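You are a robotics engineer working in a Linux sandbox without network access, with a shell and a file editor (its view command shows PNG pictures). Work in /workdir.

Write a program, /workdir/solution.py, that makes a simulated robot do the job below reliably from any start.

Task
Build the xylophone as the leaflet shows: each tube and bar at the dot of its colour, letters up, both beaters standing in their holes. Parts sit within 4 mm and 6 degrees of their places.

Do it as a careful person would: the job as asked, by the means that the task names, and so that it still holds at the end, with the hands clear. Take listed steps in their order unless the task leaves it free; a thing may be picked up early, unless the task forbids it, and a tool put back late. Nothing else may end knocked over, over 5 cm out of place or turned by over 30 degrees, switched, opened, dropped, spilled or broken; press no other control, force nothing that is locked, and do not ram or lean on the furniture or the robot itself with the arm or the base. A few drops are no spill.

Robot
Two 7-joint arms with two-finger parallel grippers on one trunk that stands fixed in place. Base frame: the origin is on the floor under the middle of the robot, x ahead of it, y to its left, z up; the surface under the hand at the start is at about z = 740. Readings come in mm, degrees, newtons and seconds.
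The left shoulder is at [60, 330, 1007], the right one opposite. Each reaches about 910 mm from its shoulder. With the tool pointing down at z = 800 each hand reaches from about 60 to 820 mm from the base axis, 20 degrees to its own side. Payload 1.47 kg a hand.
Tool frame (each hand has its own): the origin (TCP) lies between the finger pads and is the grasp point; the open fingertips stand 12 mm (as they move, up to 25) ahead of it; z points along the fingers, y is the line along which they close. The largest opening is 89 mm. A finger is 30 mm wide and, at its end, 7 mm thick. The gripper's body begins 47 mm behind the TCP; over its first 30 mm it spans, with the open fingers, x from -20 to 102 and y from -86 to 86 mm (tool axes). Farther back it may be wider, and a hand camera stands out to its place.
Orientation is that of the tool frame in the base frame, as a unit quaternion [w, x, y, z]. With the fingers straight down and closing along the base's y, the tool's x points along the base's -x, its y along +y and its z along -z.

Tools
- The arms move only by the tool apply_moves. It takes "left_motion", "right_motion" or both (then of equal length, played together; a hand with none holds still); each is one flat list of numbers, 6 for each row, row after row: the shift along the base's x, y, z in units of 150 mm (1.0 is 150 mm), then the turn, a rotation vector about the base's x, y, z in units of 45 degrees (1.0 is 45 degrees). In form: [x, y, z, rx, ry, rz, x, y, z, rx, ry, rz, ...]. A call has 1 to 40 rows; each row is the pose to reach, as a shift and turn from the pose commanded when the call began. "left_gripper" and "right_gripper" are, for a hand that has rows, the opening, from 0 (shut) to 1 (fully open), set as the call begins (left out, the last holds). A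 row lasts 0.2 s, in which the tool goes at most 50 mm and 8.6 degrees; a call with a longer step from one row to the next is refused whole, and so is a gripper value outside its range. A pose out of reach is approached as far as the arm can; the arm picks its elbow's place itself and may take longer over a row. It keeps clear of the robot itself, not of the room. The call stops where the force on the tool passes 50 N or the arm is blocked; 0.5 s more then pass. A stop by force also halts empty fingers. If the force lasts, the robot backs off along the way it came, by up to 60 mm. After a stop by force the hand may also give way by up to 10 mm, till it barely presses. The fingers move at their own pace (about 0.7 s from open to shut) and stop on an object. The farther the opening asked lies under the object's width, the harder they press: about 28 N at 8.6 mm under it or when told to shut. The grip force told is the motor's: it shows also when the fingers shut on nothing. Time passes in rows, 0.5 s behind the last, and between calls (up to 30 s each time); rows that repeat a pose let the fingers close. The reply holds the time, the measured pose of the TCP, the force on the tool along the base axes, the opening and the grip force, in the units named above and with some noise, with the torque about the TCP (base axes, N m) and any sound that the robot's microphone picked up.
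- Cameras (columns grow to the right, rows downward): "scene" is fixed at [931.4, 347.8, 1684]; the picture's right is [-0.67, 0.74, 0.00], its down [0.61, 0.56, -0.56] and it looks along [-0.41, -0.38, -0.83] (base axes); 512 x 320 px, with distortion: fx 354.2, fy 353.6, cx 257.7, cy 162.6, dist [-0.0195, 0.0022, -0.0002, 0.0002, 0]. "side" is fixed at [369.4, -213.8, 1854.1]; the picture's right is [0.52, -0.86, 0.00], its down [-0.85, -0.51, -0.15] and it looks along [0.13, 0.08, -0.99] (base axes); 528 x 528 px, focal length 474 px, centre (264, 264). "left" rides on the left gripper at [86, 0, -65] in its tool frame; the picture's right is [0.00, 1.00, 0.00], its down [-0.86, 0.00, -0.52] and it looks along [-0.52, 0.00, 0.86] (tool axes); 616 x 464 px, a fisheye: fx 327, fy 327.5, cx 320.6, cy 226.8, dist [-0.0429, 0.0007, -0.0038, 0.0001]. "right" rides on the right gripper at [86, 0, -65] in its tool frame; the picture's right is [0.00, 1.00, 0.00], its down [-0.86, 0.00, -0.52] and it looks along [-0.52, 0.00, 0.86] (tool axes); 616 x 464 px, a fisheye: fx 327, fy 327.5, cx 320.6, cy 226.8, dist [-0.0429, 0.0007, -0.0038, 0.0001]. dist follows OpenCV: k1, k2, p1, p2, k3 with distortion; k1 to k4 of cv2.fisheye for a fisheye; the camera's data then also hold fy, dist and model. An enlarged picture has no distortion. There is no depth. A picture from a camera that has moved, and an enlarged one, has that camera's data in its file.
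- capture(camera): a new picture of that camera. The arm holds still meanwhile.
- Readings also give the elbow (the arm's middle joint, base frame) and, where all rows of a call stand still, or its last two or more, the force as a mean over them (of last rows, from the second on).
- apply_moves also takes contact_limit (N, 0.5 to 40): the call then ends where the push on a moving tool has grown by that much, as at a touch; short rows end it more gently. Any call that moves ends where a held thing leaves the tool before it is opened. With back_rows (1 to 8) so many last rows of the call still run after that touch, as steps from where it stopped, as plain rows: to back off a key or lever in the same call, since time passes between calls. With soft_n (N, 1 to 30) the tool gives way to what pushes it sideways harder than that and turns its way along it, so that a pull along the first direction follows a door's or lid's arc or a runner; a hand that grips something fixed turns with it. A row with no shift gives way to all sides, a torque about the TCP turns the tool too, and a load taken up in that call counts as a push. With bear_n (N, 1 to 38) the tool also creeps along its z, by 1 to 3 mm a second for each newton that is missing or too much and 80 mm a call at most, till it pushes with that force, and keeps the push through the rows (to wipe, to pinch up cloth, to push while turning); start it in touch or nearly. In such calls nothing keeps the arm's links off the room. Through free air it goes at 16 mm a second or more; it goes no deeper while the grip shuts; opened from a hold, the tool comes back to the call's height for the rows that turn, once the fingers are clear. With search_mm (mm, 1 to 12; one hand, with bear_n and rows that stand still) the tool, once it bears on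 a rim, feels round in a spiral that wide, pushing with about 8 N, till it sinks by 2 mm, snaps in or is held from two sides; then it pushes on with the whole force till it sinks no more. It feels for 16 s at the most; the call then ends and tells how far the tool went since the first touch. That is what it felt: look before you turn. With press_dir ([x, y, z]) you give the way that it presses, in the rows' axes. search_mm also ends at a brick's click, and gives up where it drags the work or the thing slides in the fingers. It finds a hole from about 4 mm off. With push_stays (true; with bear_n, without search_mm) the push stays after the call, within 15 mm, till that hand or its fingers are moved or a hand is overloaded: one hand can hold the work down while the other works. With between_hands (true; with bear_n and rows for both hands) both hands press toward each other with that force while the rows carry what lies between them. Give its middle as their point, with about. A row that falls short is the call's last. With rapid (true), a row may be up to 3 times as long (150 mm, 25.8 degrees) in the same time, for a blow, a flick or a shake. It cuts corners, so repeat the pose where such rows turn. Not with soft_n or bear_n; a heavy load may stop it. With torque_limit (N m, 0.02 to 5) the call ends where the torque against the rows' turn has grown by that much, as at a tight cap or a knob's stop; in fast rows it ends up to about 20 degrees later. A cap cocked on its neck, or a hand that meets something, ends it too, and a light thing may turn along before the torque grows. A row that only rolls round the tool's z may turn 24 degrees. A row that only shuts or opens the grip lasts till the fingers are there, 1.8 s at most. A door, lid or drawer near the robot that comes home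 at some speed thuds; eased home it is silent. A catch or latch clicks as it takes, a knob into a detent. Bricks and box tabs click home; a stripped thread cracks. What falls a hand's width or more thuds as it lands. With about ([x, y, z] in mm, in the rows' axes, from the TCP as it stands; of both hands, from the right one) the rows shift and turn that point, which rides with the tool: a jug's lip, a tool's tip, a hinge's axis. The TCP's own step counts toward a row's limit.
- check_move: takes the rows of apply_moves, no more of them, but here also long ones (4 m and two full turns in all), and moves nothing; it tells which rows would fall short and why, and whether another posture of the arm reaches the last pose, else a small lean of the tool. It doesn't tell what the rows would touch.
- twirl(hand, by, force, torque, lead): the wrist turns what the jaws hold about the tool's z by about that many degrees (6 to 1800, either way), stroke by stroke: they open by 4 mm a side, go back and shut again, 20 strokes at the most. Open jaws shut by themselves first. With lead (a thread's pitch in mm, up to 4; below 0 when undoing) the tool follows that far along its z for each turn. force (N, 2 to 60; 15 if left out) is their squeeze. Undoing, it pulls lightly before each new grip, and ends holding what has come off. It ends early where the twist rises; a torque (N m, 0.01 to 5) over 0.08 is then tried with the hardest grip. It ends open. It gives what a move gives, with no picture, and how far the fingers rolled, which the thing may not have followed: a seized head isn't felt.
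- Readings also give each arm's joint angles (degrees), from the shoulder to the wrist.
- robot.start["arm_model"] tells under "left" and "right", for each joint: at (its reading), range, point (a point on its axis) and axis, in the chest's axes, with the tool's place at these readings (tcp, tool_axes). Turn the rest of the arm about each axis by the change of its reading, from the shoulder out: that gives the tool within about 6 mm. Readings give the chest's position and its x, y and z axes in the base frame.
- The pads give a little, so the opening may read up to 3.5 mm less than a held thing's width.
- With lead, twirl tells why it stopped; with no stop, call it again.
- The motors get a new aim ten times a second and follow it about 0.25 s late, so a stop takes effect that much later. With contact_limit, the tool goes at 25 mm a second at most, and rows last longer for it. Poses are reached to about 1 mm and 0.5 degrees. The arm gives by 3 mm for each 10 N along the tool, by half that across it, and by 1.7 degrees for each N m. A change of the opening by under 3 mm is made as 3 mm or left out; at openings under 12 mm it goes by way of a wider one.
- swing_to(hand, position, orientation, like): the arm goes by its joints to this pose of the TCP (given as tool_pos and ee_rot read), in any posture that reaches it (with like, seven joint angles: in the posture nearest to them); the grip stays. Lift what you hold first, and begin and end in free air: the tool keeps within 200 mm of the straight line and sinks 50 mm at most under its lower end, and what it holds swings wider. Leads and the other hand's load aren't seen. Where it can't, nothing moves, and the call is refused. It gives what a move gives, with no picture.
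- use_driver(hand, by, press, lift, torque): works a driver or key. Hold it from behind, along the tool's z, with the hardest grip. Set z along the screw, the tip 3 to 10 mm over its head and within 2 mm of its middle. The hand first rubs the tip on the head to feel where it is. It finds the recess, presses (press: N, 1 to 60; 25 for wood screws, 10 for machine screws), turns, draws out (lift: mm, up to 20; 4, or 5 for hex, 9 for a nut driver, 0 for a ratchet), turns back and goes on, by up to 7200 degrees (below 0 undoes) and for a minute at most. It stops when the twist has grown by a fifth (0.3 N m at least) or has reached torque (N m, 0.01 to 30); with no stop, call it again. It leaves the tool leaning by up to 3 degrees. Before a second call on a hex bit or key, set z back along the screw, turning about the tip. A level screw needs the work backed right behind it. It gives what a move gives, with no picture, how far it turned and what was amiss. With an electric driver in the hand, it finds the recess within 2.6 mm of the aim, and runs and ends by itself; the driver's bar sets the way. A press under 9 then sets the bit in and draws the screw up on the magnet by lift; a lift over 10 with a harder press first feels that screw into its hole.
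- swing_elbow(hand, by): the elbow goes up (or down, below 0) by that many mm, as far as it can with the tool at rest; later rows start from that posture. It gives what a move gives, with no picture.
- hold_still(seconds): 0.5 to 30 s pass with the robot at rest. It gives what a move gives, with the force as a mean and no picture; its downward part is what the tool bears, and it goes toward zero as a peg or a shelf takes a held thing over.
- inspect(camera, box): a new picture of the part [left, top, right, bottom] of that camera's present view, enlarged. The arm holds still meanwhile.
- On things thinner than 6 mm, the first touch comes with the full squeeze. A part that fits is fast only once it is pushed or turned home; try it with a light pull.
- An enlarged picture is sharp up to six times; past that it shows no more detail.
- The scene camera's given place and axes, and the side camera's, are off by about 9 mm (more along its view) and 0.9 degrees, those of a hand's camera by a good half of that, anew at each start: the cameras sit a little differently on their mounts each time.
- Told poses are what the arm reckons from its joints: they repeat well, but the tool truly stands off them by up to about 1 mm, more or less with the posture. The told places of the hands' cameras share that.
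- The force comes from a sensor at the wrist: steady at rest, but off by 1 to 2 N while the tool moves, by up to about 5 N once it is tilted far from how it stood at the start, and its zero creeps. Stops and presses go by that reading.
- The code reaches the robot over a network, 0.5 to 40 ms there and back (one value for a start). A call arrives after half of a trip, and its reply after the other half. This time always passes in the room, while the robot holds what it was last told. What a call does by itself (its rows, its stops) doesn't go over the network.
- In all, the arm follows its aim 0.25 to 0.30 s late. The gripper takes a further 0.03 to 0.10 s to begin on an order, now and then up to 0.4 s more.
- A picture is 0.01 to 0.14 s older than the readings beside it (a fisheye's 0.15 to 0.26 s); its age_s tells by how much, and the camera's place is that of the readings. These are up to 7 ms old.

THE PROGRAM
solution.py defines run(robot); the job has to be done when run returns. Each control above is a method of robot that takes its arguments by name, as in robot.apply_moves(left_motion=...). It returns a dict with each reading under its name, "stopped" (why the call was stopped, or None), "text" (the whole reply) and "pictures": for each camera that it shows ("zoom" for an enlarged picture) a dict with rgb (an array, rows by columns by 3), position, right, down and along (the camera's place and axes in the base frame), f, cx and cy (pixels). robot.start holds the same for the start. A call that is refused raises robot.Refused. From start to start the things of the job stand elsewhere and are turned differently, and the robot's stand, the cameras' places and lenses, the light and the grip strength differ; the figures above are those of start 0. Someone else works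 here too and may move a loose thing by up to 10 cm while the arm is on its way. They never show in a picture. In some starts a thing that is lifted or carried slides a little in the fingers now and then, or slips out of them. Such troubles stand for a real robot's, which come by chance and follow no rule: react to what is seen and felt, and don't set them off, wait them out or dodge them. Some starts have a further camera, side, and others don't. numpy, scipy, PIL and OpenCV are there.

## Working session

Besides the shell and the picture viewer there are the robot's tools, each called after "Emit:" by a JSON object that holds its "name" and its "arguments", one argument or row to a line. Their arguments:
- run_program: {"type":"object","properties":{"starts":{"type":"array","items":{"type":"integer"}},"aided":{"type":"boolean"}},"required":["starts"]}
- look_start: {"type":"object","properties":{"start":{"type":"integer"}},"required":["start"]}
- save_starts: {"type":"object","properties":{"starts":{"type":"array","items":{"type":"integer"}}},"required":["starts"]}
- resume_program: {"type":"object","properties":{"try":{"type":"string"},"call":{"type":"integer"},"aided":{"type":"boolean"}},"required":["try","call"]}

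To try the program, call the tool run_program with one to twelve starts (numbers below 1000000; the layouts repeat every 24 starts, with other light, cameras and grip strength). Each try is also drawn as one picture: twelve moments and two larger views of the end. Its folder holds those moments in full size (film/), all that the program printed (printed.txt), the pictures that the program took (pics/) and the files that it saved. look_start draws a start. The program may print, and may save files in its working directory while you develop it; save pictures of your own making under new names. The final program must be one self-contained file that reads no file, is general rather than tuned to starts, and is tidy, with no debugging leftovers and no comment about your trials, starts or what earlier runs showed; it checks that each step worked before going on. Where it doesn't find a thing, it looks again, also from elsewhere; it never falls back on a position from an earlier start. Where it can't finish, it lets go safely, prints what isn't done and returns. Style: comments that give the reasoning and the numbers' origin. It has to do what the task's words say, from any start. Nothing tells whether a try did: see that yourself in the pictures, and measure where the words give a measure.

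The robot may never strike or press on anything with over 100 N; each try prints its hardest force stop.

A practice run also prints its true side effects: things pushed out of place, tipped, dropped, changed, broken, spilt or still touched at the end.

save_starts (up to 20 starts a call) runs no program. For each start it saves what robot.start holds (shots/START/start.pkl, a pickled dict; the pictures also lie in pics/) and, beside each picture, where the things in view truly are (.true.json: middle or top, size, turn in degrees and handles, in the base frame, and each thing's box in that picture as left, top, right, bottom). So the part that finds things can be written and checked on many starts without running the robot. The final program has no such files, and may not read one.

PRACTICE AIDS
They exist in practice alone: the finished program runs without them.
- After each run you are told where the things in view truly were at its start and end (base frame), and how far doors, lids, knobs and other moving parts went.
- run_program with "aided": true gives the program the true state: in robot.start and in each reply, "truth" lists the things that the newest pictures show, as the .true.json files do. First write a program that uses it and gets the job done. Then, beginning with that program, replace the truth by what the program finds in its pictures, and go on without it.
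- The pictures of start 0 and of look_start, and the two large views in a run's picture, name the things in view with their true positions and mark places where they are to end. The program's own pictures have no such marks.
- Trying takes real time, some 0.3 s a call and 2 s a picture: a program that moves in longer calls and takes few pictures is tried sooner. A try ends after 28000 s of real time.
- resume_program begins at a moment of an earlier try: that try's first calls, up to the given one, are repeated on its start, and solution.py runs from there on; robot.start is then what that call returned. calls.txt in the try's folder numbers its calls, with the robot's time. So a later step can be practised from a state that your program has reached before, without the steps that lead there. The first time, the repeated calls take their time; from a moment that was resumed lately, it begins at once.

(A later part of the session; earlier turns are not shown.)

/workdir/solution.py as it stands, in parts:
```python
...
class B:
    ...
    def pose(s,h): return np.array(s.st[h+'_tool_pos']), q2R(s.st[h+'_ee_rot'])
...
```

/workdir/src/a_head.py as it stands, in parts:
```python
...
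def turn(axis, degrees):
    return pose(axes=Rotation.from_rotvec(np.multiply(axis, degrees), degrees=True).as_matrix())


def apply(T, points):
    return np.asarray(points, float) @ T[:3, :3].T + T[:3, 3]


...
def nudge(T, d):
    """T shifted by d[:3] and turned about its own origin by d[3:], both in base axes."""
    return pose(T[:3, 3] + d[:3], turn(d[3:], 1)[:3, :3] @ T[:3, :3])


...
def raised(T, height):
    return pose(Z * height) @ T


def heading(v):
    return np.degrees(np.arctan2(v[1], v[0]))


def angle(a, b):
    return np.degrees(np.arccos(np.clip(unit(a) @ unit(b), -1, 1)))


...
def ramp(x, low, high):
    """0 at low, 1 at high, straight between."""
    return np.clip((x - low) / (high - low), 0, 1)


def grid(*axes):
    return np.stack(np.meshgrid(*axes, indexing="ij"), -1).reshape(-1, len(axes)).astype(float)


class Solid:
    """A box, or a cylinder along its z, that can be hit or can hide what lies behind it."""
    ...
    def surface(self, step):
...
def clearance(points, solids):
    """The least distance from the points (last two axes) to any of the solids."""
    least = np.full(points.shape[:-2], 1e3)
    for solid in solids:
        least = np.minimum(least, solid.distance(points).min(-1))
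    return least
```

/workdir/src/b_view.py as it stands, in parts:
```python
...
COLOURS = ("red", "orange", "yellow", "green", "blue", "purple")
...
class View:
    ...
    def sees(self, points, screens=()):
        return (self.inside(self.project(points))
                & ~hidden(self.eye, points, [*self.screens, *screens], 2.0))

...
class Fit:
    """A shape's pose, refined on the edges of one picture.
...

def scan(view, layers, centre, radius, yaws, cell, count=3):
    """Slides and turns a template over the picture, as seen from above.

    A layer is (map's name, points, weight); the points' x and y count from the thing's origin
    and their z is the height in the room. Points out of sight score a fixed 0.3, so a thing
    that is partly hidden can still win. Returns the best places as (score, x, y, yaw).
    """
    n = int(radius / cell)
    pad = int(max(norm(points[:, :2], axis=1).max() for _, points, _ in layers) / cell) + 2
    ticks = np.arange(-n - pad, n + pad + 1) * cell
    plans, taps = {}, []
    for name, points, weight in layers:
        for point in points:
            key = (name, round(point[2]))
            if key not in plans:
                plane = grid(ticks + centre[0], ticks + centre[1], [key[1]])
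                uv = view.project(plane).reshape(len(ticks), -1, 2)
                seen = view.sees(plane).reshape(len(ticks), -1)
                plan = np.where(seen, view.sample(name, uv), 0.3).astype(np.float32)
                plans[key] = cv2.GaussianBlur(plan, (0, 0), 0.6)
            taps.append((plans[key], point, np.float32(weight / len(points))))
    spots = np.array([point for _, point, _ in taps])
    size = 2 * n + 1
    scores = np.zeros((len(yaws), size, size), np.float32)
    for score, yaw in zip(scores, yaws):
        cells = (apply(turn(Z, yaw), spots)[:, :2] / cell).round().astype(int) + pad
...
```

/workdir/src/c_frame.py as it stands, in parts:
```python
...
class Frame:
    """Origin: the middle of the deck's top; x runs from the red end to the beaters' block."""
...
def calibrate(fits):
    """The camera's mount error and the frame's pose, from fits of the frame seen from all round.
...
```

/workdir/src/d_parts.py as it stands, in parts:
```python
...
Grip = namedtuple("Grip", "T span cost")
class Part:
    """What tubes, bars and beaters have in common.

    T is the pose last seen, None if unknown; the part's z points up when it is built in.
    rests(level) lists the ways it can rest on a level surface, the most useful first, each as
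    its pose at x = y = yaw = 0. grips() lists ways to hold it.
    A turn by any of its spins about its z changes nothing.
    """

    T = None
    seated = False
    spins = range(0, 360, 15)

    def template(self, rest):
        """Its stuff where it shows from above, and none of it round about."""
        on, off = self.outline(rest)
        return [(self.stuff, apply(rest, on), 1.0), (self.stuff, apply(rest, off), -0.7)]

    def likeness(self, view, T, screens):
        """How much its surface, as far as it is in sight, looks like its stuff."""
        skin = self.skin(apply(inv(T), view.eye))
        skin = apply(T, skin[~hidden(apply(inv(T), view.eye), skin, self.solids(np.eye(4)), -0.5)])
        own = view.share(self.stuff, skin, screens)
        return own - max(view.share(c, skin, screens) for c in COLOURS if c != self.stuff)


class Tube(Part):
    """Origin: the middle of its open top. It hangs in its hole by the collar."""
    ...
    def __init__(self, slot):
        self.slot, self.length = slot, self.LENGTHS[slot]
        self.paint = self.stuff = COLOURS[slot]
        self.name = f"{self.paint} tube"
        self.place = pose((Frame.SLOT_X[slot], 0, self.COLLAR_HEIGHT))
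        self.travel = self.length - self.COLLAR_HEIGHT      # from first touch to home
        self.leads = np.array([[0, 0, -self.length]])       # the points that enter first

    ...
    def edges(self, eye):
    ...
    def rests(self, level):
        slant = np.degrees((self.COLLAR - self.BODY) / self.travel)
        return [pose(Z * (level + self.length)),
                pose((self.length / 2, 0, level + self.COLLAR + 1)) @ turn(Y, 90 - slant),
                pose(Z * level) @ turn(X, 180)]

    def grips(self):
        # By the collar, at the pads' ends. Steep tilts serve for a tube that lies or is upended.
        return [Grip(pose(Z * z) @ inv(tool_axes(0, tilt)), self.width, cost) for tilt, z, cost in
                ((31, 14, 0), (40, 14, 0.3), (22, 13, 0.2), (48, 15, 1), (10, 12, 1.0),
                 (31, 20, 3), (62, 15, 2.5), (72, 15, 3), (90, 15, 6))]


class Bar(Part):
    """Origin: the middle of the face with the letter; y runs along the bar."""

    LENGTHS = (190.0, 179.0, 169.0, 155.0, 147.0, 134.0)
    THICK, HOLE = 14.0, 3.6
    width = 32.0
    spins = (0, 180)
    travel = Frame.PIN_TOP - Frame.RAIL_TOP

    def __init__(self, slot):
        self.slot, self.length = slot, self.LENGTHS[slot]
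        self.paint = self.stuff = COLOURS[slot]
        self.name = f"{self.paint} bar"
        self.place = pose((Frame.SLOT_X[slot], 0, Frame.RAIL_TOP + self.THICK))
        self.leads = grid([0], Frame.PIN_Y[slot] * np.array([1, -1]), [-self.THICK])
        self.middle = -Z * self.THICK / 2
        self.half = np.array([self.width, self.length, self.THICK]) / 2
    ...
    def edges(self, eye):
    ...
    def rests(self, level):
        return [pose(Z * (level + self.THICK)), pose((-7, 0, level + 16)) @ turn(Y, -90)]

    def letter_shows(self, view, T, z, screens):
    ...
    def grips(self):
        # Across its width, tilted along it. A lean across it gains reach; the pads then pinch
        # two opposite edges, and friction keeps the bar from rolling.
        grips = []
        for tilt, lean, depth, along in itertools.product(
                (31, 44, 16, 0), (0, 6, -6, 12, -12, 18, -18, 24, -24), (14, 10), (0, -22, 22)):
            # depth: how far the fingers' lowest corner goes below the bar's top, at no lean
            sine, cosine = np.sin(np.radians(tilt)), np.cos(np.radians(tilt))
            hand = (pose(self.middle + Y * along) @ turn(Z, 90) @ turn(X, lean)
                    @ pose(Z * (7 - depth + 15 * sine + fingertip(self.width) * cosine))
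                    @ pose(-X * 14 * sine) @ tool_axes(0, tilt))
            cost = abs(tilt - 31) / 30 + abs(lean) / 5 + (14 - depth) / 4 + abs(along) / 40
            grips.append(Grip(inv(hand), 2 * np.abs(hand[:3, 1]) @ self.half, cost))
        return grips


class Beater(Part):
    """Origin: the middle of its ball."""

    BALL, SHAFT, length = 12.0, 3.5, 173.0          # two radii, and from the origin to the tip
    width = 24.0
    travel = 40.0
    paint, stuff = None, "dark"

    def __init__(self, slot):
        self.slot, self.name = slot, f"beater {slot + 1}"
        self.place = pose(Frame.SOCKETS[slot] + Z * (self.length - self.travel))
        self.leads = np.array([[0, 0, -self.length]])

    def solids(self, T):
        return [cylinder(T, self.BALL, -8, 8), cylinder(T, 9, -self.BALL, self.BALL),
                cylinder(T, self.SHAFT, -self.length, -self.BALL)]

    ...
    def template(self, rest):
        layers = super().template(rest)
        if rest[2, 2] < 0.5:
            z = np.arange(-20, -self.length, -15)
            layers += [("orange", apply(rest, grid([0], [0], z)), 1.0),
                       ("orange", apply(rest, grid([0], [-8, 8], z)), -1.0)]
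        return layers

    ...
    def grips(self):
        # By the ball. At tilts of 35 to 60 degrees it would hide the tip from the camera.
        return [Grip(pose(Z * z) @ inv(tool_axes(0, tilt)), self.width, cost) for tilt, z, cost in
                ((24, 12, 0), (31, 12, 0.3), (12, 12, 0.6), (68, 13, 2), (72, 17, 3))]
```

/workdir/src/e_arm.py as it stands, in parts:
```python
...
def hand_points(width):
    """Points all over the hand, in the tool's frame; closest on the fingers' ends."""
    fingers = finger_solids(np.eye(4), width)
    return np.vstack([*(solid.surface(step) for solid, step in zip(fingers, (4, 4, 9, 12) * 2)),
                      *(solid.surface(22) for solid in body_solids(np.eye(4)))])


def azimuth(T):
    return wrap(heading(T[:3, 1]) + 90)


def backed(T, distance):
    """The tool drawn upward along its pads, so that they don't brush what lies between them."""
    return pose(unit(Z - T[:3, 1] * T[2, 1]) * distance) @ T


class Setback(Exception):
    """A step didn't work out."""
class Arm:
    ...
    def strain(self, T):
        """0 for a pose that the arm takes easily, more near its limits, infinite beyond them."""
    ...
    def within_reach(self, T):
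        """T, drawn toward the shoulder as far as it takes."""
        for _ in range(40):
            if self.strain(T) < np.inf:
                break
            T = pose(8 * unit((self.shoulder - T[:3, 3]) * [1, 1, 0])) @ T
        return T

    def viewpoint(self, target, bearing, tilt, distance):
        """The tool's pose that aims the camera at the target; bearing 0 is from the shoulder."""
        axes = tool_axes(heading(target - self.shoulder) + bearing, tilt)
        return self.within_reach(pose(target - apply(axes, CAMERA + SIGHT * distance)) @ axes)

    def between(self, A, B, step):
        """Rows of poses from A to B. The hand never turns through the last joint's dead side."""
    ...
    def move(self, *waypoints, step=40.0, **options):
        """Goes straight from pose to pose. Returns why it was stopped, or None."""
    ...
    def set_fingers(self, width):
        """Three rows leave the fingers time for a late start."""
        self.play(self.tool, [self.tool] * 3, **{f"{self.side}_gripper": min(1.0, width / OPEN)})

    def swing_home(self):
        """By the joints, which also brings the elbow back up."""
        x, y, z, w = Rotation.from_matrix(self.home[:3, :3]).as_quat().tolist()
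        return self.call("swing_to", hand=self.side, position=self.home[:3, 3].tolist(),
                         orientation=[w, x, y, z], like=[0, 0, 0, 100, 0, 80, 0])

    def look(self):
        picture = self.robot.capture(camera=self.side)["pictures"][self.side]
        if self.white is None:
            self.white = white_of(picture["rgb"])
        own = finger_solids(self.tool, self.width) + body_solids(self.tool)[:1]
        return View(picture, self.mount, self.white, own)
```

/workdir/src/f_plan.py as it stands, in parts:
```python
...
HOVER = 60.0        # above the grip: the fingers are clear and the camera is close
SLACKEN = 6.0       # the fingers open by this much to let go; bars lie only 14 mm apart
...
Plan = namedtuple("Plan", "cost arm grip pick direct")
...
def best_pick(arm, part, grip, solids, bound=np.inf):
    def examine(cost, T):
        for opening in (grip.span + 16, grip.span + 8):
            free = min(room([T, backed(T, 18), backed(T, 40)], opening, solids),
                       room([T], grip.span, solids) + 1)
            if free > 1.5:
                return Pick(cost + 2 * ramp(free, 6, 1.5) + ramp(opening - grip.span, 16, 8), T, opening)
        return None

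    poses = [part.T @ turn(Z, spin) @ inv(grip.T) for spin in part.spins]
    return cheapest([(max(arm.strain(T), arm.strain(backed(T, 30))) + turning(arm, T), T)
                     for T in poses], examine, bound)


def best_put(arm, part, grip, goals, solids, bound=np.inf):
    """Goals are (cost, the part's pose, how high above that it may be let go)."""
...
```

```bash
cd /workdir
python3 - <<'E'
p='src/b_view.py'; s=open(p).read()
s=s.replace('def scan(view, layers, centre, radius, yaws, cell, count=3):','def scan(view, layers, centre, radius, yaws, cell, count, screens=()):')
s=s.replace('seen = view.sees(plane).reshape(len(ticks), -1)','seen = view.sees(plane, screens).reshape(len(ticks), -1)')
open(p,'w').write(s)
p='src/d_parts.py'; s=open(p).read()
s=s.replace('((24, 12, 0), (31, 12, 0.3), (12, 12, 0.6), (68, 13, 2), (72, 17, 3))','((24, 12, 0), (31, 12, 0.3), (12, 12, 0.6), (35, 11, 1), (63, 14, 2.5), (70, 15, 3))')
s=s.replace('''        return [pose(Z * (level + self.THICK)), pose((-7, 0, level + 16)) @ turn(Y, -90)]
''','''        slanted = [pose(Z * (level + 6)) @ turn(Y, roll) @ pose(-self.middle) for roll in (24, -24)]
        return [pose(Z * (level + 5 + self.THICK)), *slanted, pose((-7, 0, level + 16)) @ turn(Y, -90)]
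''')
s=s.replace('''    def likeness(self, view, T, screens):''','''    def in_sight(self, view, T, screens):
        """The share of its edges that the picture can show."""
        return view.sees(apply(T, self.edges(apply(inv(T), view.eye))[:, :3]), screens).mean()

    def judge(self, view, guess, screens, reach):
        """Fits it near the guess. Returns a mark from 0 to 1 and the pose."""
        # What stands upright is known to be plumb, and so its height follows from one picture.
        plumb = len(self.spins) > 2 and abs(guess[2, 2]) > 0.99
        slack = [8, 8, 4, 1, 1, 1] if plumb else [8, 8, 6, 8, 8, 8]
        fit = Fit(view, self, guess, slack, reach, screens)
        fit = Fit(view, self, fit.T, slack, 2.5, screens)
        return (fit.support * ramp(self.likeness(view, fit.T, screens), -0.1, 0.2)
                * ramp(self.in_sight(view, fit.T, screens), 0.2, 0.6)), fit.T

    def sightings(self, view, rest, centre, radius, screens):
        """Marks and poses of what looks most like it, resting that way near the centre."""
        round_ = len(self.spins) > 2
        yaws = [0] if round_ and abs(rest[2, 2]) > 0.9 else np.arange(0, 360 if round_ else 180, 6)
        spots = scan(view, self.template(rest), centre, radius, yaws, 2.5, 5, screens[:1])
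        return [self.judge(view, pose((x, y, 0)) @ turn(Z, yaw) @ rest, screens, 5)
                for score, x, y, yaw in spots if score > 0.2]

    def likeness(self, view, T, screens):''')
open(p,'w').write(s)
E
cat > src/g_scene.py <<'E'


# ---------------------------------------------------------------- where things are

SURE = 0.8      # true fits get marks above this, look-alikes up to about 0.7
LIKELY = 0.62   # worth a closer look
MIDDLE = np.array([610.0, 0.0, DECK])       # of the part of the table that the hands can serve


class Scene:
    """Keeps track of the frame and the parts, and takes the hands round them."""

    def __init__(self, robot):
        readings = dict(robot.start)
        self.left, self.right = Arm(robot, readings, "left"), Arm(robot, readings, "right")
        self.frame = Frame()
        self.tubes, self.bars = [Tube(i) for i in range(6)], [Bar(i) for i in range(6)]
        self.beaters = [Beater(0), Beater(1)]
        self.parts = [*self.tubes, *self.bars, *self.beaters]
        self.block = []         # the wooden block in which the beaters come
        self.busy = None        # the arm that is away from home

    def solids(self, without=None):
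        solids = [] if self.frame.T is None else self.frame.solids(self.frame.T)
        for part in self.parts:
            if part is not without and part.T is not None:
                solids += part.solids(part.T)
        return solids + self.block

    def obstacles(self, part):
        """Also the table, or the boards (5 mm thick) unless the part lies lower than those."""
        raised_up = part.T is None or apply(part.T, part.middle)[2] > TABLE + 12
        top = TABLE + 5 * raised_up
        return [*self.solids(part), Solid(np.eye(4), (0, -900, 0), (1200, 900, top))]

    def travel(self, arm, goal, part=None, grip=None):
        """Up, across and down, no higher than it takes to pass over everything."""
        if self.busy not in (None, arm):
            self.park()
        self.busy = arm
        points = hand_points(round(arm.width))[::4]
        if part:
            points = np.vstack([points, *(solid.surface(8) for solid in part.solids(grip.T))])
        start, solids = arm.tool, self.solids(part)

        def free(poses):
            return clearance(np.vstack([apply(T, points) for T in poses]), solids)

        need = min(20, 0.7 * free([start]), 0.7 * free([goal]))
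        level = max(start[2, 3], goal[2, 3])
        if norm(gap(start, goal)) > 25:     # above the boards and other low things
            level = max(level, *(T[2, 3] + TABLE + 60 - apply(T, points)[:, 2].min() for T in (start, goal)))
        for level in np.arange(level, max(level + 1, TABLE + 480), 20):
            route = [start, *(arm.within_reach(raised(T, level - T[2, 3])) for T in (start, goal)), goal]
            if all(free(arm.between(A, B, 16)) > need for A, B in zip(route, route[1:])):
                break
        stopped = arm.move(*(B for A, B in zip(route, route[1:]) if norm(gap(A, B)) > 0.01))
        if stopped:
            raise Setback(f"the {arm.side} arm was stopped ({stopped})")

    def park(self):
        if self.busy:
            self.travel(self.busy, self.busy.home)
            self.busy.swing_home()
            self.busy = None

    def look_from(self, arm, T):
        self.travel(arm, T)
        return arm.look()

    # ------------------------------------------------------------ the frame

    def spot_frame(self, view, screens=()):
        """The frame's fit, wherever it stands in the picture; None if it isn't there."""
        layers = self.frame.template([bar.slot for bar in self.bars if bar.seated])
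        fits = []
        for _, x, y, yaw in scan(view, layers, MIDDLE, 280, np.arange(0, 360, 4), 4, 6):
            for half in (0, 180):
                fits.append(self.fit_frame(view, pose((x, y, DECK)) @ turn(Z, yaw + half), screens))
        best = max(fits, key=lambda fit: fit.support * ramp(fit.count, 0, 300))
        return best if best.support > 0.77 else None

    def fit_frame(self, view, guess, screens=()):
        slack = [10, 10, 10, 1.5, 1.5, 4]       # enough for a camera not yet calibrated
        return Fit(view, self.frame, Fit(view, self.frame, guess, slack, 8, screens).T, slack, 3, screens)

    def find_frame(self, arm):
        for x, y, height in ((590, 120, 380), (540, 20, 320), (680, 40, 340), (600, 250, 340)):
            eye = np.array([x, y * arm.sign, DECK])
            fit = self.spot_frame(self.look_from(arm, arm.viewpoint(eye, 0, 31, height)))
            if fit:
                return self.set_frame(fit.T)
        raise Setback("the frame wasn't found")

    def set_frame(self, T):
        self.frame.T = T
        for part in self.parts:
            if part.seated:
                part.T = T @ part.place

    def calibrate_camera(self, arm):
        """The frame is seen from all round; what is left over is the camera's mount error."""
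        for _ in range(3):
            if self.frame.T is None:
                self.find_frame(arm)
            fits = []
            for bearing, tilt, distance in ((70, 31, 240), (0, 52, 240), (-70, 31, 240), (0, 15, 260)):
                T = arm.viewpoint(self.frame.T[:3, 3], bearing * arm.sign, tilt, distance)
                view = self.look_from(arm, T)
                fit = self.fit_frame(view, self.frame.T)
                if fit.support < 0.77:
                    fit = self.spot_frame(view)
                if fit:
                    fits.append(fit)
                    self.frame.T = fit.T
            if len(fits) >= 3:
                mount, T, misfit = calibrate(fits)
                if misfit < 1.0:
                    arm.mount = mount
                    return self.set_frame(T)
            self.frame.T = None
        raise Setback(f"the {arm.side} camera couldn't be calibrated")

    def follow_frame(self, view, screens=()):
        """Measures the frame anew. Returns False if it isn't where it was."""
        screens = [*screens, *(s for p in self.parts if p.T is not None for s in p.solids(p.T))]
        fit = Fit(view, self.frame, self.frame.T, [2, 2, 1, 0.2, 0.2, 1], 3, screens)
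        if fit.support > 0.6:
            self.set_frame(fit.T)
        return fit.support > 0.6

    # ------------------------------------------------------------ the parts

    def spot(self, view, part, centre, radius, rests):
        """The part's best sighting in the picture, as (mark, pose)."""
        screens = self.solids(part)
        twins = [p for p in self.parts if p is not part and p.stuff == part.stuff and p.T is not None]
        best = (0.0, None)
        for rest in rests:
            for mark, T in part.sightings(view, rest, centre, radius, screens):
                middle = apply(T, part.middle)
                taken = any(norm(middle - apply(p.T, p.middle)) < 12 for p in twins)
                doubted = any(norm(middle - spot) < 15 for spot in part.mistaken)
                if mark > best[0] and not (taken or doubted or screens[0].distance(middle) < 0):
                    best = (mark, T)
            if best[0] > SURE + 0.05:
                break
        return best

    def survey(self, arm, parts, spots):
        """Looks straight down on the spots and keeps the best sighting of each part."""
        marks = dict.fromkeys(parts, LIKELY)
        for x, y in spots:
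            view = self.look_from(arm, arm.viewpoint(np.array([x, y, TABLE]), 0, 31, 370))
            for part in parts:
                if marks[part] < SURE + 0.1:
                    mark, T = self.spot(view, part, view.eye, 290, part.rests(TABLE + 3)[:part.usual])
                    if mark > marks[part]:
                        marks[part], part.T = mark, T

    def note_block(self):
        """It is 160 by 50 by 45 mm, with the beaters 80 mm apart along its middle."""
        if all(beater.T is not None for beater in self.beaters):
            a, b = (apply(beater.T, beater.leads[0]) for beater in self.beaters)
            if abs(norm(b - a) - 80) < 15:
                T = pose((*(a + b)[:2] / 2, TABLE)) @ turn(Z, heading(b - a))
                self.block = [Solid(T, (-82, -27, 0), (82, 27, 45))]

    def search(self, part):
        """Looks for the part all over the table, beginning where it was last."""
        spots = grid([480, 690], [-380, -190, 0, 190, 380], [TABLE])
        spots = sorted(spots, key=lambda spot: norm((spot - part.last_seen)[:2]))
        for spot in [np.array([*part.last_seen[:2], TABLE]), *spots]:
            arm = self.busy or self.left
            if spot[1] * arm.sign < -100:
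                arm = self.left if spot[1] > 0 else self.right
            view = self.look_from(arm, arm.viewpoint(spot, 0, 31, 330))
            mark, T = self.spot(view, part, view.eye, 230, part.rests(TABLE + 3))
            if mark > LIKELY:
                part.T = T
                return
        raise Setback("it wasn't found")

    def look_closely(self, view, wanted):
        """Measures the wanted part and its neighbours. Returns whether it was seen."""
        centre = wanted.T[:3, 3]
        for part in self.parts:
            if part.seated or part.T is None or norm(part.T[:3, 3] - centre) > 170:
                continue
            screens = self.solids(part)
            if part is not wanted and part.in_sight(view, part.T, screens) < 0.7:
                continue
            mark, T = part.judge(view, part.T, screens, 5)
            if mark < SURE:
                again = self.spot(view, part, part.T[:3, 3], 130, part.rests(TABLE + 3)[:part.usual])
                mark, T = max((mark, T), again, key=lambda sighting: sighting[0])
            if mark > (LIKELY if part is wanted else SURE):
                part.T = T
            elif part is wanted:
                part.mistaken.append(apply(part.T, part.middle))
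                part.last_seen, part.T = centre, None
        return wanted.T is not None
E
cat > src/h_job.py <<'E'


# ---------------------------------------------------------------- the job

class Job(Scene):
    """Takes the parts to their places one by one."""

    def __init__(self, robot):
        super().__init__(robot)
        self.grip = None        # how the busy hand holds the part in work

    def places(self, part):
        """Goals for best_put: its place, where it may be let go once it is well in."""
        return [(cost, self.frame.T @ part.place @ lean, min(14, part.travel - 8))
                for cost, lean in part.leeway]

    def plan(self, part):
        solids = self.obstacles(part)
        best, bound = None, np.inf
        near = self.left if part.T[1, 3] > -60 else self.right
        for arm, extra in ((near, 0), (self.left if near is self.right else self.right, 6)):
            for grip in sorted(part.grips(), key=lambda grip: grip.cost):
                cost = extra + grip.cost
                if cost >= bound:
                    break
                pick = best_pick(arm, part, grip, solids, bound - cost)
                put = pick and best_put(arm, part, grip, self.places(part), solids, bound - cost - pick.cost)
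                if put:
                    bound = cost + pick.cost + put.cost
                    best = Plan(bound, arm, grip, pick, True)
        if best is None:
            raise Setback("no grip on it is free and in reach")
        return best

    def approach(self, part):
        """Brings a hand over the part. It may have been moved, so the last look comes last."""
        seen_from = None
        for _ in range(8):
            if part.T is None:
                self.search(part)
            plan = self.plan(part)
            hover = plan.arm.within_reach(backed(plan.pick.tool, HOVER))
            if seen_from is not None and plan.arm is self.busy and norm(gap(seen_from, hover)) < 18:
                return plan
            view = self.look_from(plan.arm, hover)
            seen_from = hover if self.look_closely(view, part) else None
        raise Setback("it couldn't be seen clearly")

    def pick(self, part):
        plan = self.approach(part)
        arm, T = plan.arm, plan.pick.tool
        arm.set_fingers(plan.pick.opening)
        stopped = arm.move(backed(T, 32)) or arm.move(T, step=5, contact_limit=6)
        if stopped and norm(gap(arm.tool, T)[:3]) > 4:
            raise Setback("the fingers met something on the way down")
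        arm.set_fingers(0)
        if abs(arm.width - plan.grip.span) > 6:
            raise Setback(f"the fingers shut to {arm.width:.0f} mm")
        held = inv(arm.tool) @ part.T
        held = plan.grip.T @ pose(apply(inv(plan.grip.T), held[:3, 3] * [1, 0, 1] + plan.grip.T[:3, 3] * Y))
        self.grip = Grip(held, plan.grip.span, 0)
        part.last_seen, part.T = part.T[:3, 3], None
        if arm.move(raised(arm.tool, part.lift), step=15):
            raise Setback("it didn't come up")

    def measure_grip(self, view, part):
        """Where the part is in the fingers now. It can only slide and turn between the pads."""
        tool = self.busy.tool

        def fit(guess):
            return Fit(view, part, tool @ guess, part.play, 3, axes=tool[:3, :3])

        best = fit(self.grip.T)
        if best.support < SURE:
            slides = grid(np.arange(-12, 13, 6), [0], [-5, 0, 5, 10], [0], np.arange(-30, 31, 7.5), [0])
            other = max((fit(nudge(self.grip.T, d)) for d in slides), key=lambda fit: fit.support)
            if other.support > best.support + 0.08:
                best = other
        if best.support < 0.55:
            raise Setback("it isn't seen in the fingers")
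        self.grip = self.grip._replace(T=inv(tool) @ best.T)

    def line_up(self, part):
        """Holds the part just over its place, measuring both in the same pictures."""
        arm = self.busy
        heights = [40, 9]
        for _ in range(8):
            put = best_put(arm, part, self.grip, self.places(part), self.obstacles(part))
            if put is None:
                raise Setback("it can't be put in as it is held")
            if not heights:
                return put
            hover = raised(put.goal, part.travel + heights[0])
            self.travel(arm, arm.within_reach(hover @ inv(self.grip.T)), part, self.grip)
            view = arm.look()
            self.measure_grip(view, part)
            if not self.follow_frame(view, part.solids(arm.tool @ self.grip.T)):
                raise Setback("the frame has moved")
            heights.pop(0)
        raise Setback("it can't be lined up")

    def steer(self, part, goal, step, **options):
        return self.busy.move(goal @ inv(self.grip.T), step=step, **options)

    def astray(self, part, goal):
        """How far its leading points are beside those of the goal."""
        miss = apply(self.busy.tool @ self.grip.T, part.leads) - apply(goal, part.leads)
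        return norm(miss[:, :2], axis=1).max()

    def insert(self, part, put):
        entry = raised(put.goal, part.travel)
        for dx, dy in ((0, 0), (1, 0), (-1, 0), (0, 1), (0, -1), (1.5, 1.5), (-1.5, 1.5), (-1.5, -1.5), (1.5, -1.5)):
            aim = pose((dx, dy, 0)) @ entry
            for height in (6, 4, 3, 2.5):
                self.steer(part, raised(aim, height), 10)
                if height < 6 and self.astray(part, aim) < 0.3:
                    break
            if not self.steer(part, raised(aim, -5), 1.2, contact_limit=3):
                break
        else:
            raise Setback("it doesn't go in")
        stopped = self.steer(part, raised(put.goal, put.drop), 4, contact_limit=6)
        height = (self.busy.tool @ self.grip.T)[2, 3] - put.goal[2, 3]
        if stopped and height > put.drop + 6:
            raise Setback("it sticks on the way in")

    def let_go(self, part):
        arm = self.busy
        part.T = arm.tool @ self.grip.T
        arm.set_fingers(self.grip.span + SLACKEN)
        self.grip = None
        arm.move(backed(arm.tool, 28), step=10)
        arm.move(arm.within_reach(backed(arm.tool, 30)))

    def check(self, view, part):
        """Whether the part is seen to sit in its place, well within the 4 mm and 6 degrees."""
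        self.follow_frame(view)
        place = self.frame.T @ part.place
        fit = Fit(view, part, place, [3, 3, 4, 3, 3, 3], 4, self.solids(part))
        miss = gap(place, fit.T)
        part.seated = fit.support > 0.6 and norm(miss[:3]) < 3.5 and norm(miss[3:]) < 4
        part.T = place if part.seated else fit.T
        return part.seated

    def install(self, part):
        self.pick(part)
        self.insert(part, self.line_up(part))
        self.let_go(part)
        if not self.check(self.busy.look(), part):
            raise Setback("it doesn't sit right")

    def build(self):
        for arm in (self.left, self.right):
            arm.swing_home()
        self.calibrate_camera(self.right)
        self.survey(self.right, self.bars, ((540, -300), (720, -300)))
        self.calibrate_camera(self.left)
        self.survey(self.left, self.tubes + self.beaters, ((500, 170), (500, 360), (690, 280)))
        self.note_block()
        for part in self.parts:
            self.install(part)
        self.park()


def run(robot):
    try:
        Job(robot).build()
    except Setback as setback:
        print(setback)
E
python3 - <<'E'
p='/workdir/src/d_parts.py'; s=open(p).read()
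s=s.replace('''    T = None
    seated = False
    spins = range(0, 360, 15)
''','''    spins = range(0, 360, 15)
    usual = 1
    lift = 30.0
    leeway = [(0, np.eye(4))]
    play = [3, 1, 3, 0.7, 3, 0.7]

    def __init__(self, slot, name, last_seen):
        self.slot, self.name, self.last_seen = slot, name, np.array(last_seen, float)
        self.T, self.seated, self.mistaken = None, False, []
''')
s=s.replace('''        self.slot, self.length = slot, self.LENGTHS[slot]
        self.paint = self.stuff = COLOURS[slot]
        self.name = f"{self.paint} tube"
''','''        super().__init__(slot, f"{COLOURS[slot]} tube", (560, 250))
        self.length = self.LENGTHS[slot]
        self.paint = self.stuff = COLOURS[slot]
        self.middle = -Z * self.length / 2
''')
s=s.replace('''        self.slot, self.length = slot, self.LENGTHS[slot]
        self.paint = self.stuff = COLOURS[slot]
        self.name = f"{self.paint} bar"
''','''        super().__init__(slot, f"{COLOURS[slot]} bar", (620, -300))
        self.length = self.LENGTHS[slot]
        self.paint = self.stuff = COLOURS[slot]
''')
s=s.replace('''    travel = Frame.PIN_TOP - Frame.RAIL_TOP
''','''    usual = 3
    travel = Frame.PIN_TOP - Frame.RAIL_TOP
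    leeway = [(0, np.eye(4)), (3, turn(Y, 7)), (3, turn(Y, -7))]
    play = [3, 1.5, 3, 4, 4, 4]
''')
s=s.replace('''        self.slot, self.name = slot, f"beater {slot + 1}"
''','''        super().__init__(slot, f"beater {slot + 1}", (690, 280))
''')
s=s.replace('''    travel = 40.0
''','''    travel = 40.0
    lift = 50.0
    middle = 0 * Z
''')
s=s.replace('''(0, 6, -6, 12, -12, 18, -18, 24, -24), (14, 10), (0, -22, 22)):''','''(0, 6, -6, 11, -11, 16, -16, 20, -20), (14, 11, 8), (0, -22, 22)):''')
open(p,'w').write(s)
p='/workdir/src/f_plan.py'; s=open(p).read()
s=s.replace("arm.strain(backed(T, 30))) + turning","arm.strain(raised(T, part.lift))) + turning")
open(p,'w').write(s)
p='/workdir/src/g_scene.py'; s=open(p).read()
s=s.replace("norm((spot - part.last_seen)[:2])","norm(spot[:2] - part.last_seen[:2])")
open(p,'w').write(s)
E
cat > dev_tail.py <<'E'


# ======================================================== development tracing
import pickle, time as _time, traceback, builtins
_L=[]; _V=[]; _F=[]; _J=[None]
def _n(*a):
    _L.append(' '.join(str(x) for x in a))
def _r(v,k=1): return np.round(np.asarray(v,float),k).tolist()
def _wrap(cls,name,after=None,before=None):
    f=getattr(cls,name)
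    def g(self,*a,**k):
        if before: before(self,*a,**k)
        r=f(self,*a,**k)
        if after: after(self,r,*a,**k)
        return r
    setattr(cls,name,g)
_calls=[0]
def _call(s,r,name,**k):
    _calls[0]+=1; R=s.readings
    _n(f"  #{_calls[0]} {s.side[0]} {name[:5]} n{len(k.get(s.side+'_motion',[]))//6}",{a:(round(b,2) if isinstance(b,float) else b) for a,b in k.items() if 'motion' not in a and a not in('position','orientation','like','hand')} or '',R[s.side+'_tool_pos'],'F',R[s.side+'_wrist_force'],'w',s.width,'q',[int(x) for x in R[s.side+'_joint angles']],'t',R['time_s'],r or '',('SAYS '+R['text'][:400].replace('\n',' | ')) if r or 'short' in R['text'] else '')
    if 'short' in R['text'] or 'thud' in R['text']: _n('   TEXT',[l for l in R['text'].split('\n') if 'short' in l or 'thud' in l])
_wrap(Arm,'call',_call)
class _Tap:
    def __init__(s,robot): s._r=robot; s.start=robot.start; s.Refused=robot.Refused; s.truth=None
    def __getattr__(s,k): return getattr(s._r,k)
    def capture(s,**k):
        r=s._r.capture(**k); _calls[0]+=1; s.truth=r.get('truth'); s.pic={a:b for a,b in r['pictures'][k['camera']].items() if a!='rgb'}; return r
def _look(s,v):
    v.id=len(_V); _V.append(dict(side=s.side,pic=s.robot.pic,mount=s.mount,white=s.white,tool=s.tool,width=s.width,truth=s.robot.truth,call=_calls[0],frame=_J[0].frame.T,parts=[(p.T,p.seated) for p in _J[0].parts],grip=getattr(_J[0],'grip',None) and tuple(_J[0].grip)))
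    _n(f"  #{_calls[0]} VIEW {v.id}")
_wrap(Arm,'look',_look)
def _fit(s,r,view,shape,guess,*a,**k):
    if s.count: _F.append((view.id,getattr(shape,'name','frame'),s.T,s.support,s.count)); _J.append(s); del _J[1:-1]
_wrap(Fit,'__init__',_fit)
def _tr(part,T):
    t=_V[-1]['truth']
    if not t or T is None: return ''
    name=part.name.replace('tube','resonator') if 'beater' not in part.name else 'xylophone beater'
    c=apply(T,part.middle if 'beater' not in part.name else (0,0,-80.5)); q=[x for x in t if x['name']==name]
    if not q: return 'truth?'
    q=min(q,key=lambda x:norm(c-x['centre'])); return f"err{_r(c-q['centre'])} tilt{angle(T[:3,2],Z):.1f}/{q['tilt']}"
_wrap(Scene,'calibrate_camera',lambda s,r,arm:_n('CAL',arm.side,_r(arm.mount,2),'frame',_r(s.frame.T[:3,3]),round(heading(s.frame.T[:3,0]),1)))
_wrap(Scene,'spot',lambda s,r,v,part,*a,**k:_n(' spot',part.name,round(r[0],2),r[1] is not None and _r(r[1][:3,3]),_tr(part,r[1])))
_wrap(Scene,'look_closely',lambda s,r,v,part:_n(' close',part.name,r,r and _r(part.T[:3,3]),_tr(part,part.T),[round(f[3],2) for f in _F if f[0]==v.id and f[1]==part.name][:4]))
_old=[None]
_wrap(Scene,'follow_frame',lambda s,r,*a:_n(' frame',r,round(_F[-1][3],2),_F[-1][4],_r(gap(_old[0],s.frame.T),2)),lambda s,*a:_old.__setitem__(0,s.frame.T))
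def _gd(G):
    H=inv(G); return f"tilt{angle(H[:3,2],-Z):.0f} lean{np.degrees(np.arcsin(H[2,1])):.0f}"
_wrap(Job,'plan',lambda s,r,part:_n(' plan',round(r.cost,1),r.arm.side,_gd(r.grip.T),'az',round(azimuth(r.pick.tool)),'open',round(r.pick.opening),'direct',r.direct))
_wrap(Job,'measure_grip',lambda s,r,v,part:_n(' grip',[round(f[3],2) for f in _F if f[0]==v.id and f[1]==part.name][:1],round(max(f[3] for f in _F if f[0]==v.id and f[1]==part.name),2),_r(gap(_old[0],s.grip.T)),_tr(part,s.busy.tool@s.grip.T)),lambda s,*a:_old.__setitem__(0,s.grip.T))
_wrap(Job,'astray',lambda s,r,*a:_n(' astray',round(r,2)))
_wrap(Job,'line_up',lambda s,r,*a:_n(' put',r and (round(r.cost,1),'drop',r.drop)))
_wrap(Job,'check',lambda s,r,v,part:_n(' CHECK',part.name,r,round(_F[-1][3],2),_r(gap(s.frame.T@part.place,_F[-1][2])),_tr(part,_F[-1][2])))
_wrap(Job,'install',None,lambda s,part:_n('INSTALL',part.name,'cpu',round(_time.process_time())))
_wrap(Job,'__init__',lambda s,r,*a:_J.__setitem__(0,s))
_wrap(Setback,'__init__',lambda s,r,*a:_n('SETBACK',*a))
_run=run
def run(robot):
    try: DEV(_Tap(robot)) if 'DEV' in globals() else _run(_Tap(robot))
    except Exception: _n(traceback.format_exc()); print(traceback.format_exc()[-700:])
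    open('log.txt','w').write('\n'.join(_L)+'\n'); pickle.dump((_V,_F),open('log.pkl','wb'))
E
cat > build.py <<'E'
import glob,sys
s=''.join(open(f).read() for f in sorted(glob.glob('/workdir/src/[a-y]_*.py')))
if 'final' not in sys.argv: s+=open('/workdir/dev_tail.py').read()
for a in sys.argv[1:]:
    if a.endswith('.py'): s+='\n'+open(a).read()
compile(s,'solution.py','exec'); open('/workdir/solution.py','w').write(s); print(len(s.split('\n')),'lines')
E
python3 build.py
```

```text
1414 lines
```

Emit:
{"name": "run_program", "arguments": {
  "starts": [0],
  "aided": true
}}

```text
start 0: the program ran to its end; ended at 83 s after 39 calls; force stops 0; side effects: none; picture: runs/008_start0/film.png
truly, at the start (base frame, mm): xylophone frame middle [599.0, -98.0, 810.0], turned 172.0 degrees; red resonator middle [635.0, 275.0, 788.0], turned -90.0 degrees; red bar middle [564.0, -357.0, 760.0], turned 176.0 degrees; orange resonator middle [513.0, 97.0, 778.0], turned 161.0 degrees; orange bar middle [745.0, -377.0, 760.0], turned -180.0 degrees; yellow resonator middle [635.0, 195.0, 779.0], turned -90.0 degrees; yellow bar middle [455.0, -379.0, 760.0], turned -180.0 degrees; green resonator middle [588.0, 329.0, 769.0], turned -123.0 degrees; green bar middle [629.0, -378.0, 760.0], turned -180.0 degrees; blue resonator middle [495.0, 275.0, 771.0], turned -90.0 degrees; blue bar middle [513.0, -379.0, 760.0], turned -180.0 degrees; purple resonator middle [647.0, 112.0, 761.0], turned -58.0 degrees; purple bar middle [687.0, -377.0, 760.0], turned -180.0 degrees; xylophone beater middle [707.0, 276.0, 838.0], turned -90.0 degrees; xylophone beater middle [705.0, 195.0, 838.0], turned -90.0 degrees; tube board middle [595.0, 235.0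, 762.0], turned -90.0 degrees
truly, at the end (base frame, mm): xylophone frame middle [599.0, -98.0, 810.0], turned 172.0 degrees; red resonator middle [635.0, 275.0, 788.0], turned -91.0 degrees; red bar middle [564.0, -357.0, 760.0], turned 176.0 degrees; orange resonator middle [513.0, 97.0, 778.0], turned 161.0 degrees; orange bar middle [745.0, -377.0, 760.0], turned -180.0 degrees; yellow resonator middle [635.0, 195.0, 779.0], turned -90.0 degrees; yellow bar middle [455.0, -379.0, 760.0], turned -180.0 degrees; green resonator middle [588.0, 329.0, 769.0], turned -123.0 degrees; green bar middle [629.0, -378.0, 760.0], turned -180.0 degrees; blue resonator middle [495.0, 275.0, 771.0], turned -90.0 degrees; blue bar middle [513.0, -379.0, 760.0], turned -180.0 degrees; purple resonator middle [647.0, 112.0, 761.0], turned -58.0 degrees; purple bar middle [687.0, -377.0, 760.0], turned -180.0 degrees; xylophone beater middle [707.0, 276.0, 838.0], turned -90.0 degrees; xylophone beater middle [705.0, 195.0, 837.0], turned -90.0 degrees; tube board middle [595.0, 235.0, 762.0], turned -90.0 degrees
it didn't come up
```

```bash
cd /workdir; cut -c1-420 runs/008_start0/log.txt | grep -v "spot .* 0.0 " 
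```

```text
  #1 l swing n0  [429.7, 450.3, 1100.3] F [-0.7, -0.2, 1.0] w 88.7 q [-22, -36, 0, 135, 10, 57, -26] t 3.0  
  #2 r swing n0  [430.1, -449.9, 1100.0] F [-1.3, 0.3, 0.9] w 88.7 q [-22, -35, 0, 135, 11, 57, -26] t 5.9  
  #3 r apply n11  [553.9, -133.9, 1118.2] F [-0.9, 0.1, 0.7] w 88.7 q [-8, -14, 27, 117, 11, 44, -8] t 8.7  
  #4 VIEW 0
  #5 r apply n14  [565.6, -62.4, 976.3] F [-1.9, 0.3, 0.6] w 88.7 q [-4, 25, 52, 96, -52, 77, 109] t 13.7  
  #6 VIEW 1
  #7 r apply n14  [524.6, -126.4, 952.8] F [-0.4, 0.2, 1.4] w 88.7 q [-66, -17, 74, 149, -51, -30, 51] t 18.8  
  #8 VIEW 2
  #9 r apply n14  [597.1, -129.2, 975.8] F [1.7, -0.5, -0.7] w 88.7 q [128, -53, -94, 99, -27, 62, -59] t 24.1  
  #10 VIEW 3
  #11 r apply n13  [594.7, -97.1, 1002.6] F [-0.5, 0.1, -0.2] w 88.7 q [144, -21, -112, 102, -26, 55, 17] t 29.0  
  #12 VIEW 4
CAL right [8.6, -0.49, -1.92, -0.01, 0.29, 0.7] frame [597.9, -98.7, 838.4] 171.7
  #13 r apply n8  [500.4, -303.6, 1009.4] F [-1.1, 0.7, 0.7] w 88.7 q [55, -39, -47, 144, -48, 40, 34] t 33.1  
  #14 VIEW 5
 spot red bar 0.95 [563.0, -358.5, 763.0] err[-0.9, -1.9, -4.0] tilt3.9/0
 spot orange bar 0.89 [744.4, -380.5, 764.7] err[-0.6, -3.6, -2.3] tilt1.1/0
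 spot yellow bar 0.93 [453.3, -380.2, 766.4] err[-2.2, -0.7, -0.6] tilt6.7/0
 spot green bar 0.88 [628.5, -379.4, 763.2] err[-0.4, -1.9, -3.8] tilt4.6/0
 spot blue bar 0.97 [511.7, -380.4, 768.4] err[-1.6, -1.2, 1.4] tilt3.5/0
 spot purple bar 0.91 [685.3, -380.2, 767.3] err[-1.5, -3.2, 0.3] tilt1.4/0
  #15 r apply n7  [680.6, -301.4, 1010.9] F [-0.6, 0.3, 0.5] w 88.7 q [119, -20, -111, 110, -34, 33, 23] t 38.2  
  #16 VIEW 6
 spot orange bar 0.88 [743.6, -379.3, 764.1] err[-1.4, -2.6, -2.9] tilt2.3/0
 spot green bar 0.92 [626.0, -378.3, 761.6] err[-3.4, -0.7, -5.4] tilt5.1/0
  #17 r apply n12  [429.3, -449.7, 1100.1] F [-0.9, 0.8, 0.5] w 88.7 q [41, -55, -41, 133, -38, 68, 13] t 42.1  
  #18 r swing n0  [429.9, -450.0, 1100.0] F [-1.0, 0.2, 0.7] w 88.7 q [-23, -35, 0, 135, 11, 57, -26] t 44.1  
  #19 l apply n20  [564.4, -119.0, 977.5] F [-1.2, 0.3, 0.6] w 88.7 q [-94, -54, 116, 67, 17, 70, 67] t 48.7  
  #20 VIEW 7
  #21 l apply n14  [533.1, -37.1, 963.0] F [-0.2, 0.5, 1.7] w 88.7 q [-127, -9, 160, 135, -17, -16, 17] t 53.8  
  #22 VIEW 8
  #23 l apply n14  [582.5, -50.6, 986.6] F [1.3, 0.6, 1.2] w 88.7 q [-145, -61, 132, 34, -102, -80, 107] t 57.2  SAYS time_s: 57.2 | left_tool_pos: [582.5, -50.6, 986.6] | left_ee_rot: [0.218, 0.718, -0.61, 0.253] | left_wrist_force: [1.3, 0.6, 1.2] | left_ft_torque: [0.03, 0.16, -0.12] | left_width: 88.7 | left_grip_force: 0.0 | left_joint angles: [-145.4, -61.9, 132.3, 34.1, -102.1, -80.9, 107.4] | left_elbow: [307
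   TEXT ['left hand out of reach, approached as far as the arm can: row 9 (row 9: the arm is stretched; short by 5.0 mm and 4.0 degrees)']
  #24 VIEW 9
  #25 l apply n11  [581.8, -50.1, 994.7] F [1.1, 0.6, 0.9] w 88.7 q [-147, -63, 131, 29, -101, -82, 110] t 58.0  SAYS time_s: 58.0 | left_tool_pos: [581.8, -50.1, 994.7] | left_ee_rot: [0.217, 0.719, -0.609, 0.254] | left_wrist_force: [1.1, 0.6, 0.9] | left_ft_torque: [0.02, 0.15, -0.11] | left_width: 88.7 | left_grip_force: 0.0 | left_joint angles: [-147.1, -63.1, 131.7, 29.1, -101.4, -82.2, 110.3] | left_elbow: [31
   TEXT ['left hand out of reach, approached as far as the arm can: row 1 (row 1: the arm is stretched; short by 17.0 mm and 0.0 degrees)']
  #26 VIEW 10
CAL left [0.79, 5.8, 6.89, -0.19, 0.64, 0.27] frame [598.8, -96.9, 838.6] 172.2
  #27 l apply n11  [580.3, -49.7, 1001.8] F [1.0, 0.5, 0.6] w 88.7 q [-147, -63, 130, 26, -99, -83, 112] t 59.0  SAYS time_s: 59.0 | left_tool_pos: [580.3, -49.7, 1001.8] | left_ee_rot: [0.217, 0.719, -0.609, 0.255] | left_wrist_force: [1.0, 0.5, 0.6] | left_ft_torque: [-0.01, 0.12, -0.1] | left_width: 88.7 | left_grip_force: 0.0 | left_joint angles: [-147.9, -63.7, 130.1, 26.1, -99.9, -83.3, 112.2] | left_elbow: [31
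   TEXT ['left hand out of reach, approached as far as the arm can: row 1 (row 1: the arm is stretched; short by 8.0 mm and 0.0 degrees)']
  #28 VIEW 11
 spot red tube 0.4 [564.9, -360.0, 827.2] err[-70.1, -635.0, -3.8] tilt0.1/0
 spot orange tube 0.87 [513.0, 99.4, 813.8] err[-0.7, 2.5, -2.7] tilt1.0/0
 spot yellow tube 0.31 [471.6, -360.3, 810.6] err[-163.3, -555.4, -2.4] tilt0.1/0
 spot green tube 0.35 [625.9, -326.6, 800.6] err[37.7, -655.6, 3.1] tilt0.2/0
 spot blue tube 0.34 [515.4, -335.4, 793.8] err[20.3, -610.4, -2.7] tilt0.1/0
 spot purple tube 0.94 [647.0, 113.0, 780.9] err[0.2, 1.6, -1.6] tilt1.7/0
 spot beater 1 0.45 [391.4, -329.9, 918.1] err[-313.2, -524.5, -0.4] tilt0.4/0
 spot beater 2 0.45 [391.4, -329.9, 918.1] err[-313.2, -524.5, -0.4] tilt0.4/0
  #29 l apply n14  [579.6, -49.0, 1004.4] F [1.3, 0.4, 0.9] w 88.7 q [-149, -64, 130, 23, -99, -83, 113] t 63.3  SAYS time_s: 63.3 | left_tool_pos: [579.6, -49.0, 1004.4] | left_ee_rot: [0.217, 0.719, -0.609, 0.256] | left_wrist_force: [1.3, 0.4, 0.9] | left_ft_torque: [0.03, 0.16, -0.12] | left_width: 88.7 | left_grip_force: 0.1 | left_joint angles: [-149.0, -64.4, 130.2, 23.3, -99.7, -83.8, 113.8] | left_elbow: [31
   TEXT ['left hand out of reach, approached as far as the arm can: row 1 (row 1: the arm is stretched; short by 6.0 mm and 0.0 degrees)']
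  #30 VIEW 12
 spot red tube 0.45 [569.4, -290.3, 827.5] err[-65.6, -565.3, -3.5] tilt0.0/0
 spot orange tube 0.88 [512.5, 99.8, 811.8] err[-1.2, 3.0, -4.7] tilt1.1/0
 spot yellow tube 0.32 [471.4, -361.1, 811.0] err[-163.6, -556.3, -2.0] tilt0.3/0
 spot green tube 0.32 [623.8, -327.2, 800.9] err[35.8, -656.2, 3.4] tilt0.1/0
 spot blue tube 0.32 [516.6, -336.6, 793.2] err[21.6, -611.6, -3.3] tilt0.1/0
 spot beater 1 0.45 [320.1, -263.8, 915.5] err[-384.7, -458.3, -3.0] tilt0.3/0
 spot beater 2 0.45 [320.1, -263.8, 915.5] err[-384.7, -458.3, -3.0] tilt0.3/0
  #31 l apply n13  [650.3, 282.9, 1010.6] F [-0.8, 0.5, 1.3] w 88.7 q [-134, -53, 92, 79, -106, -70, 137] t 69.5  
  #32 VIEW 13
 spot red tube 0.83 [634.5, 275.8, 829.3] err[-0.1, 0.5, -1.7] tilt0.6/0
 spot orange tube 0.31 [638.6, 208.1, 818.5] err[125.7, 110.9, 2.0] tilt0.3/0
 spot yellow tube 0.04 [634.6, 195.8, 812.0] err[-1.3, 1.0, -1.0] tilt1.6/0
 spot green tube 0.76 [587.8, 330.5, 796.5] err[-0.3, 1.4, -1.0] tilt0.4/0
 spot blue tube 0.79 [491.1, 275.9, 789.3] err[-3.9, 0.6, -7.2] tilt0.6/0
 spot beater 1 0.98 [707.9, 278.9, 912.8] err[0.9, 2.9, -5.7] tilt0.0/2
 spot beater 2 0.9 [705.0, 193.0, 912.1] err[0.2, -0.4, -6.4] tilt1.1/0
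INSTALL red tube cpu 23
 plan 1.7 left tilt40 lean0 az 0 open 49 direct True
  #33 l apply n6  [625.1, 276.4, 899.5] F [-1.5, 0.7, 1.7] w 88.7 q [-116, -46, 97, 119, -85, -42, 109] t 74.2  
  #34 VIEW 14
 spot red tube 0.72 [633.9, 274.2, 834.3] err[-1.1, -0.8, 3.3] tilt0.0/0
 spot green tube 0.77 [586.9, 329.2, 796.5] err[-1.1, 0.2, -1.0] tilt0.2/0
 spot beater 1 0.33 [707.5, 277.4, 918.3] err[0.2, -0.2, -0.2] tilt1.2/2
 close red tube True [633.9, 274.2, 834.3] err[-0.8, -1.1, 3.3] tilt0.6/0 [0.75, 0.72, 0.74, 0.72]
 plan 1.7 left tilt40 lean0 az 0 open 49 direct True
  #35 l apply n3 {'left_gripper': 0.55} [625.3, 276.3, 899.7] F [-1.4, 0.6, 1.6] w 48.7 q [-116, -46, 97, 119, -85, -42, 109] t 77.3  
  #36 l apply n2  [625.5, 274.6, 877.2] F [-1.5, 0.6, 1.7] w 48.7 q [-118, -47, 100, 121, -79, -42, 104] t 78.2  
  #37 l apply n8 {'contact_limit': 6} [624.4, 274.0, 844.5] F [-1.4, 0.7, 1.9] w 48.7 q [-119, -51, 103, 124, -69, -42, 96] t 80.4  
  #38 l apply n3 {'left_gripper': 0.0} [624.4, 273.9, 844.6] F [-1.5, 0.6, 2.0] w 32.9 q [-119, -51, 104, 124, -69, -42, 96] t 81.9  
  #39 l apply n4  [624.0, 273.8, 874.9] F [-1.4, 0.5, 1.8] w 0.0 q [-117, -48, 100, 122, -77, -41, 102] t 83.1 stopped in row 4 (left hand): the held thing left the tool; the commanded pose is now the measured one SAYS time_s: 83.1 | left_tool_pos: [624.0, 273.8, 874.9] | left_ee_rot: [0.003, 0.937, 0.001, 0.349] | left_wrist_force: [-1.4, 0.5, 1.8] | left_ft_torque: [-0.06, 0.02, -0.05] | left_width: 0.0 | left_grip
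SETBACK it didn't come up
```

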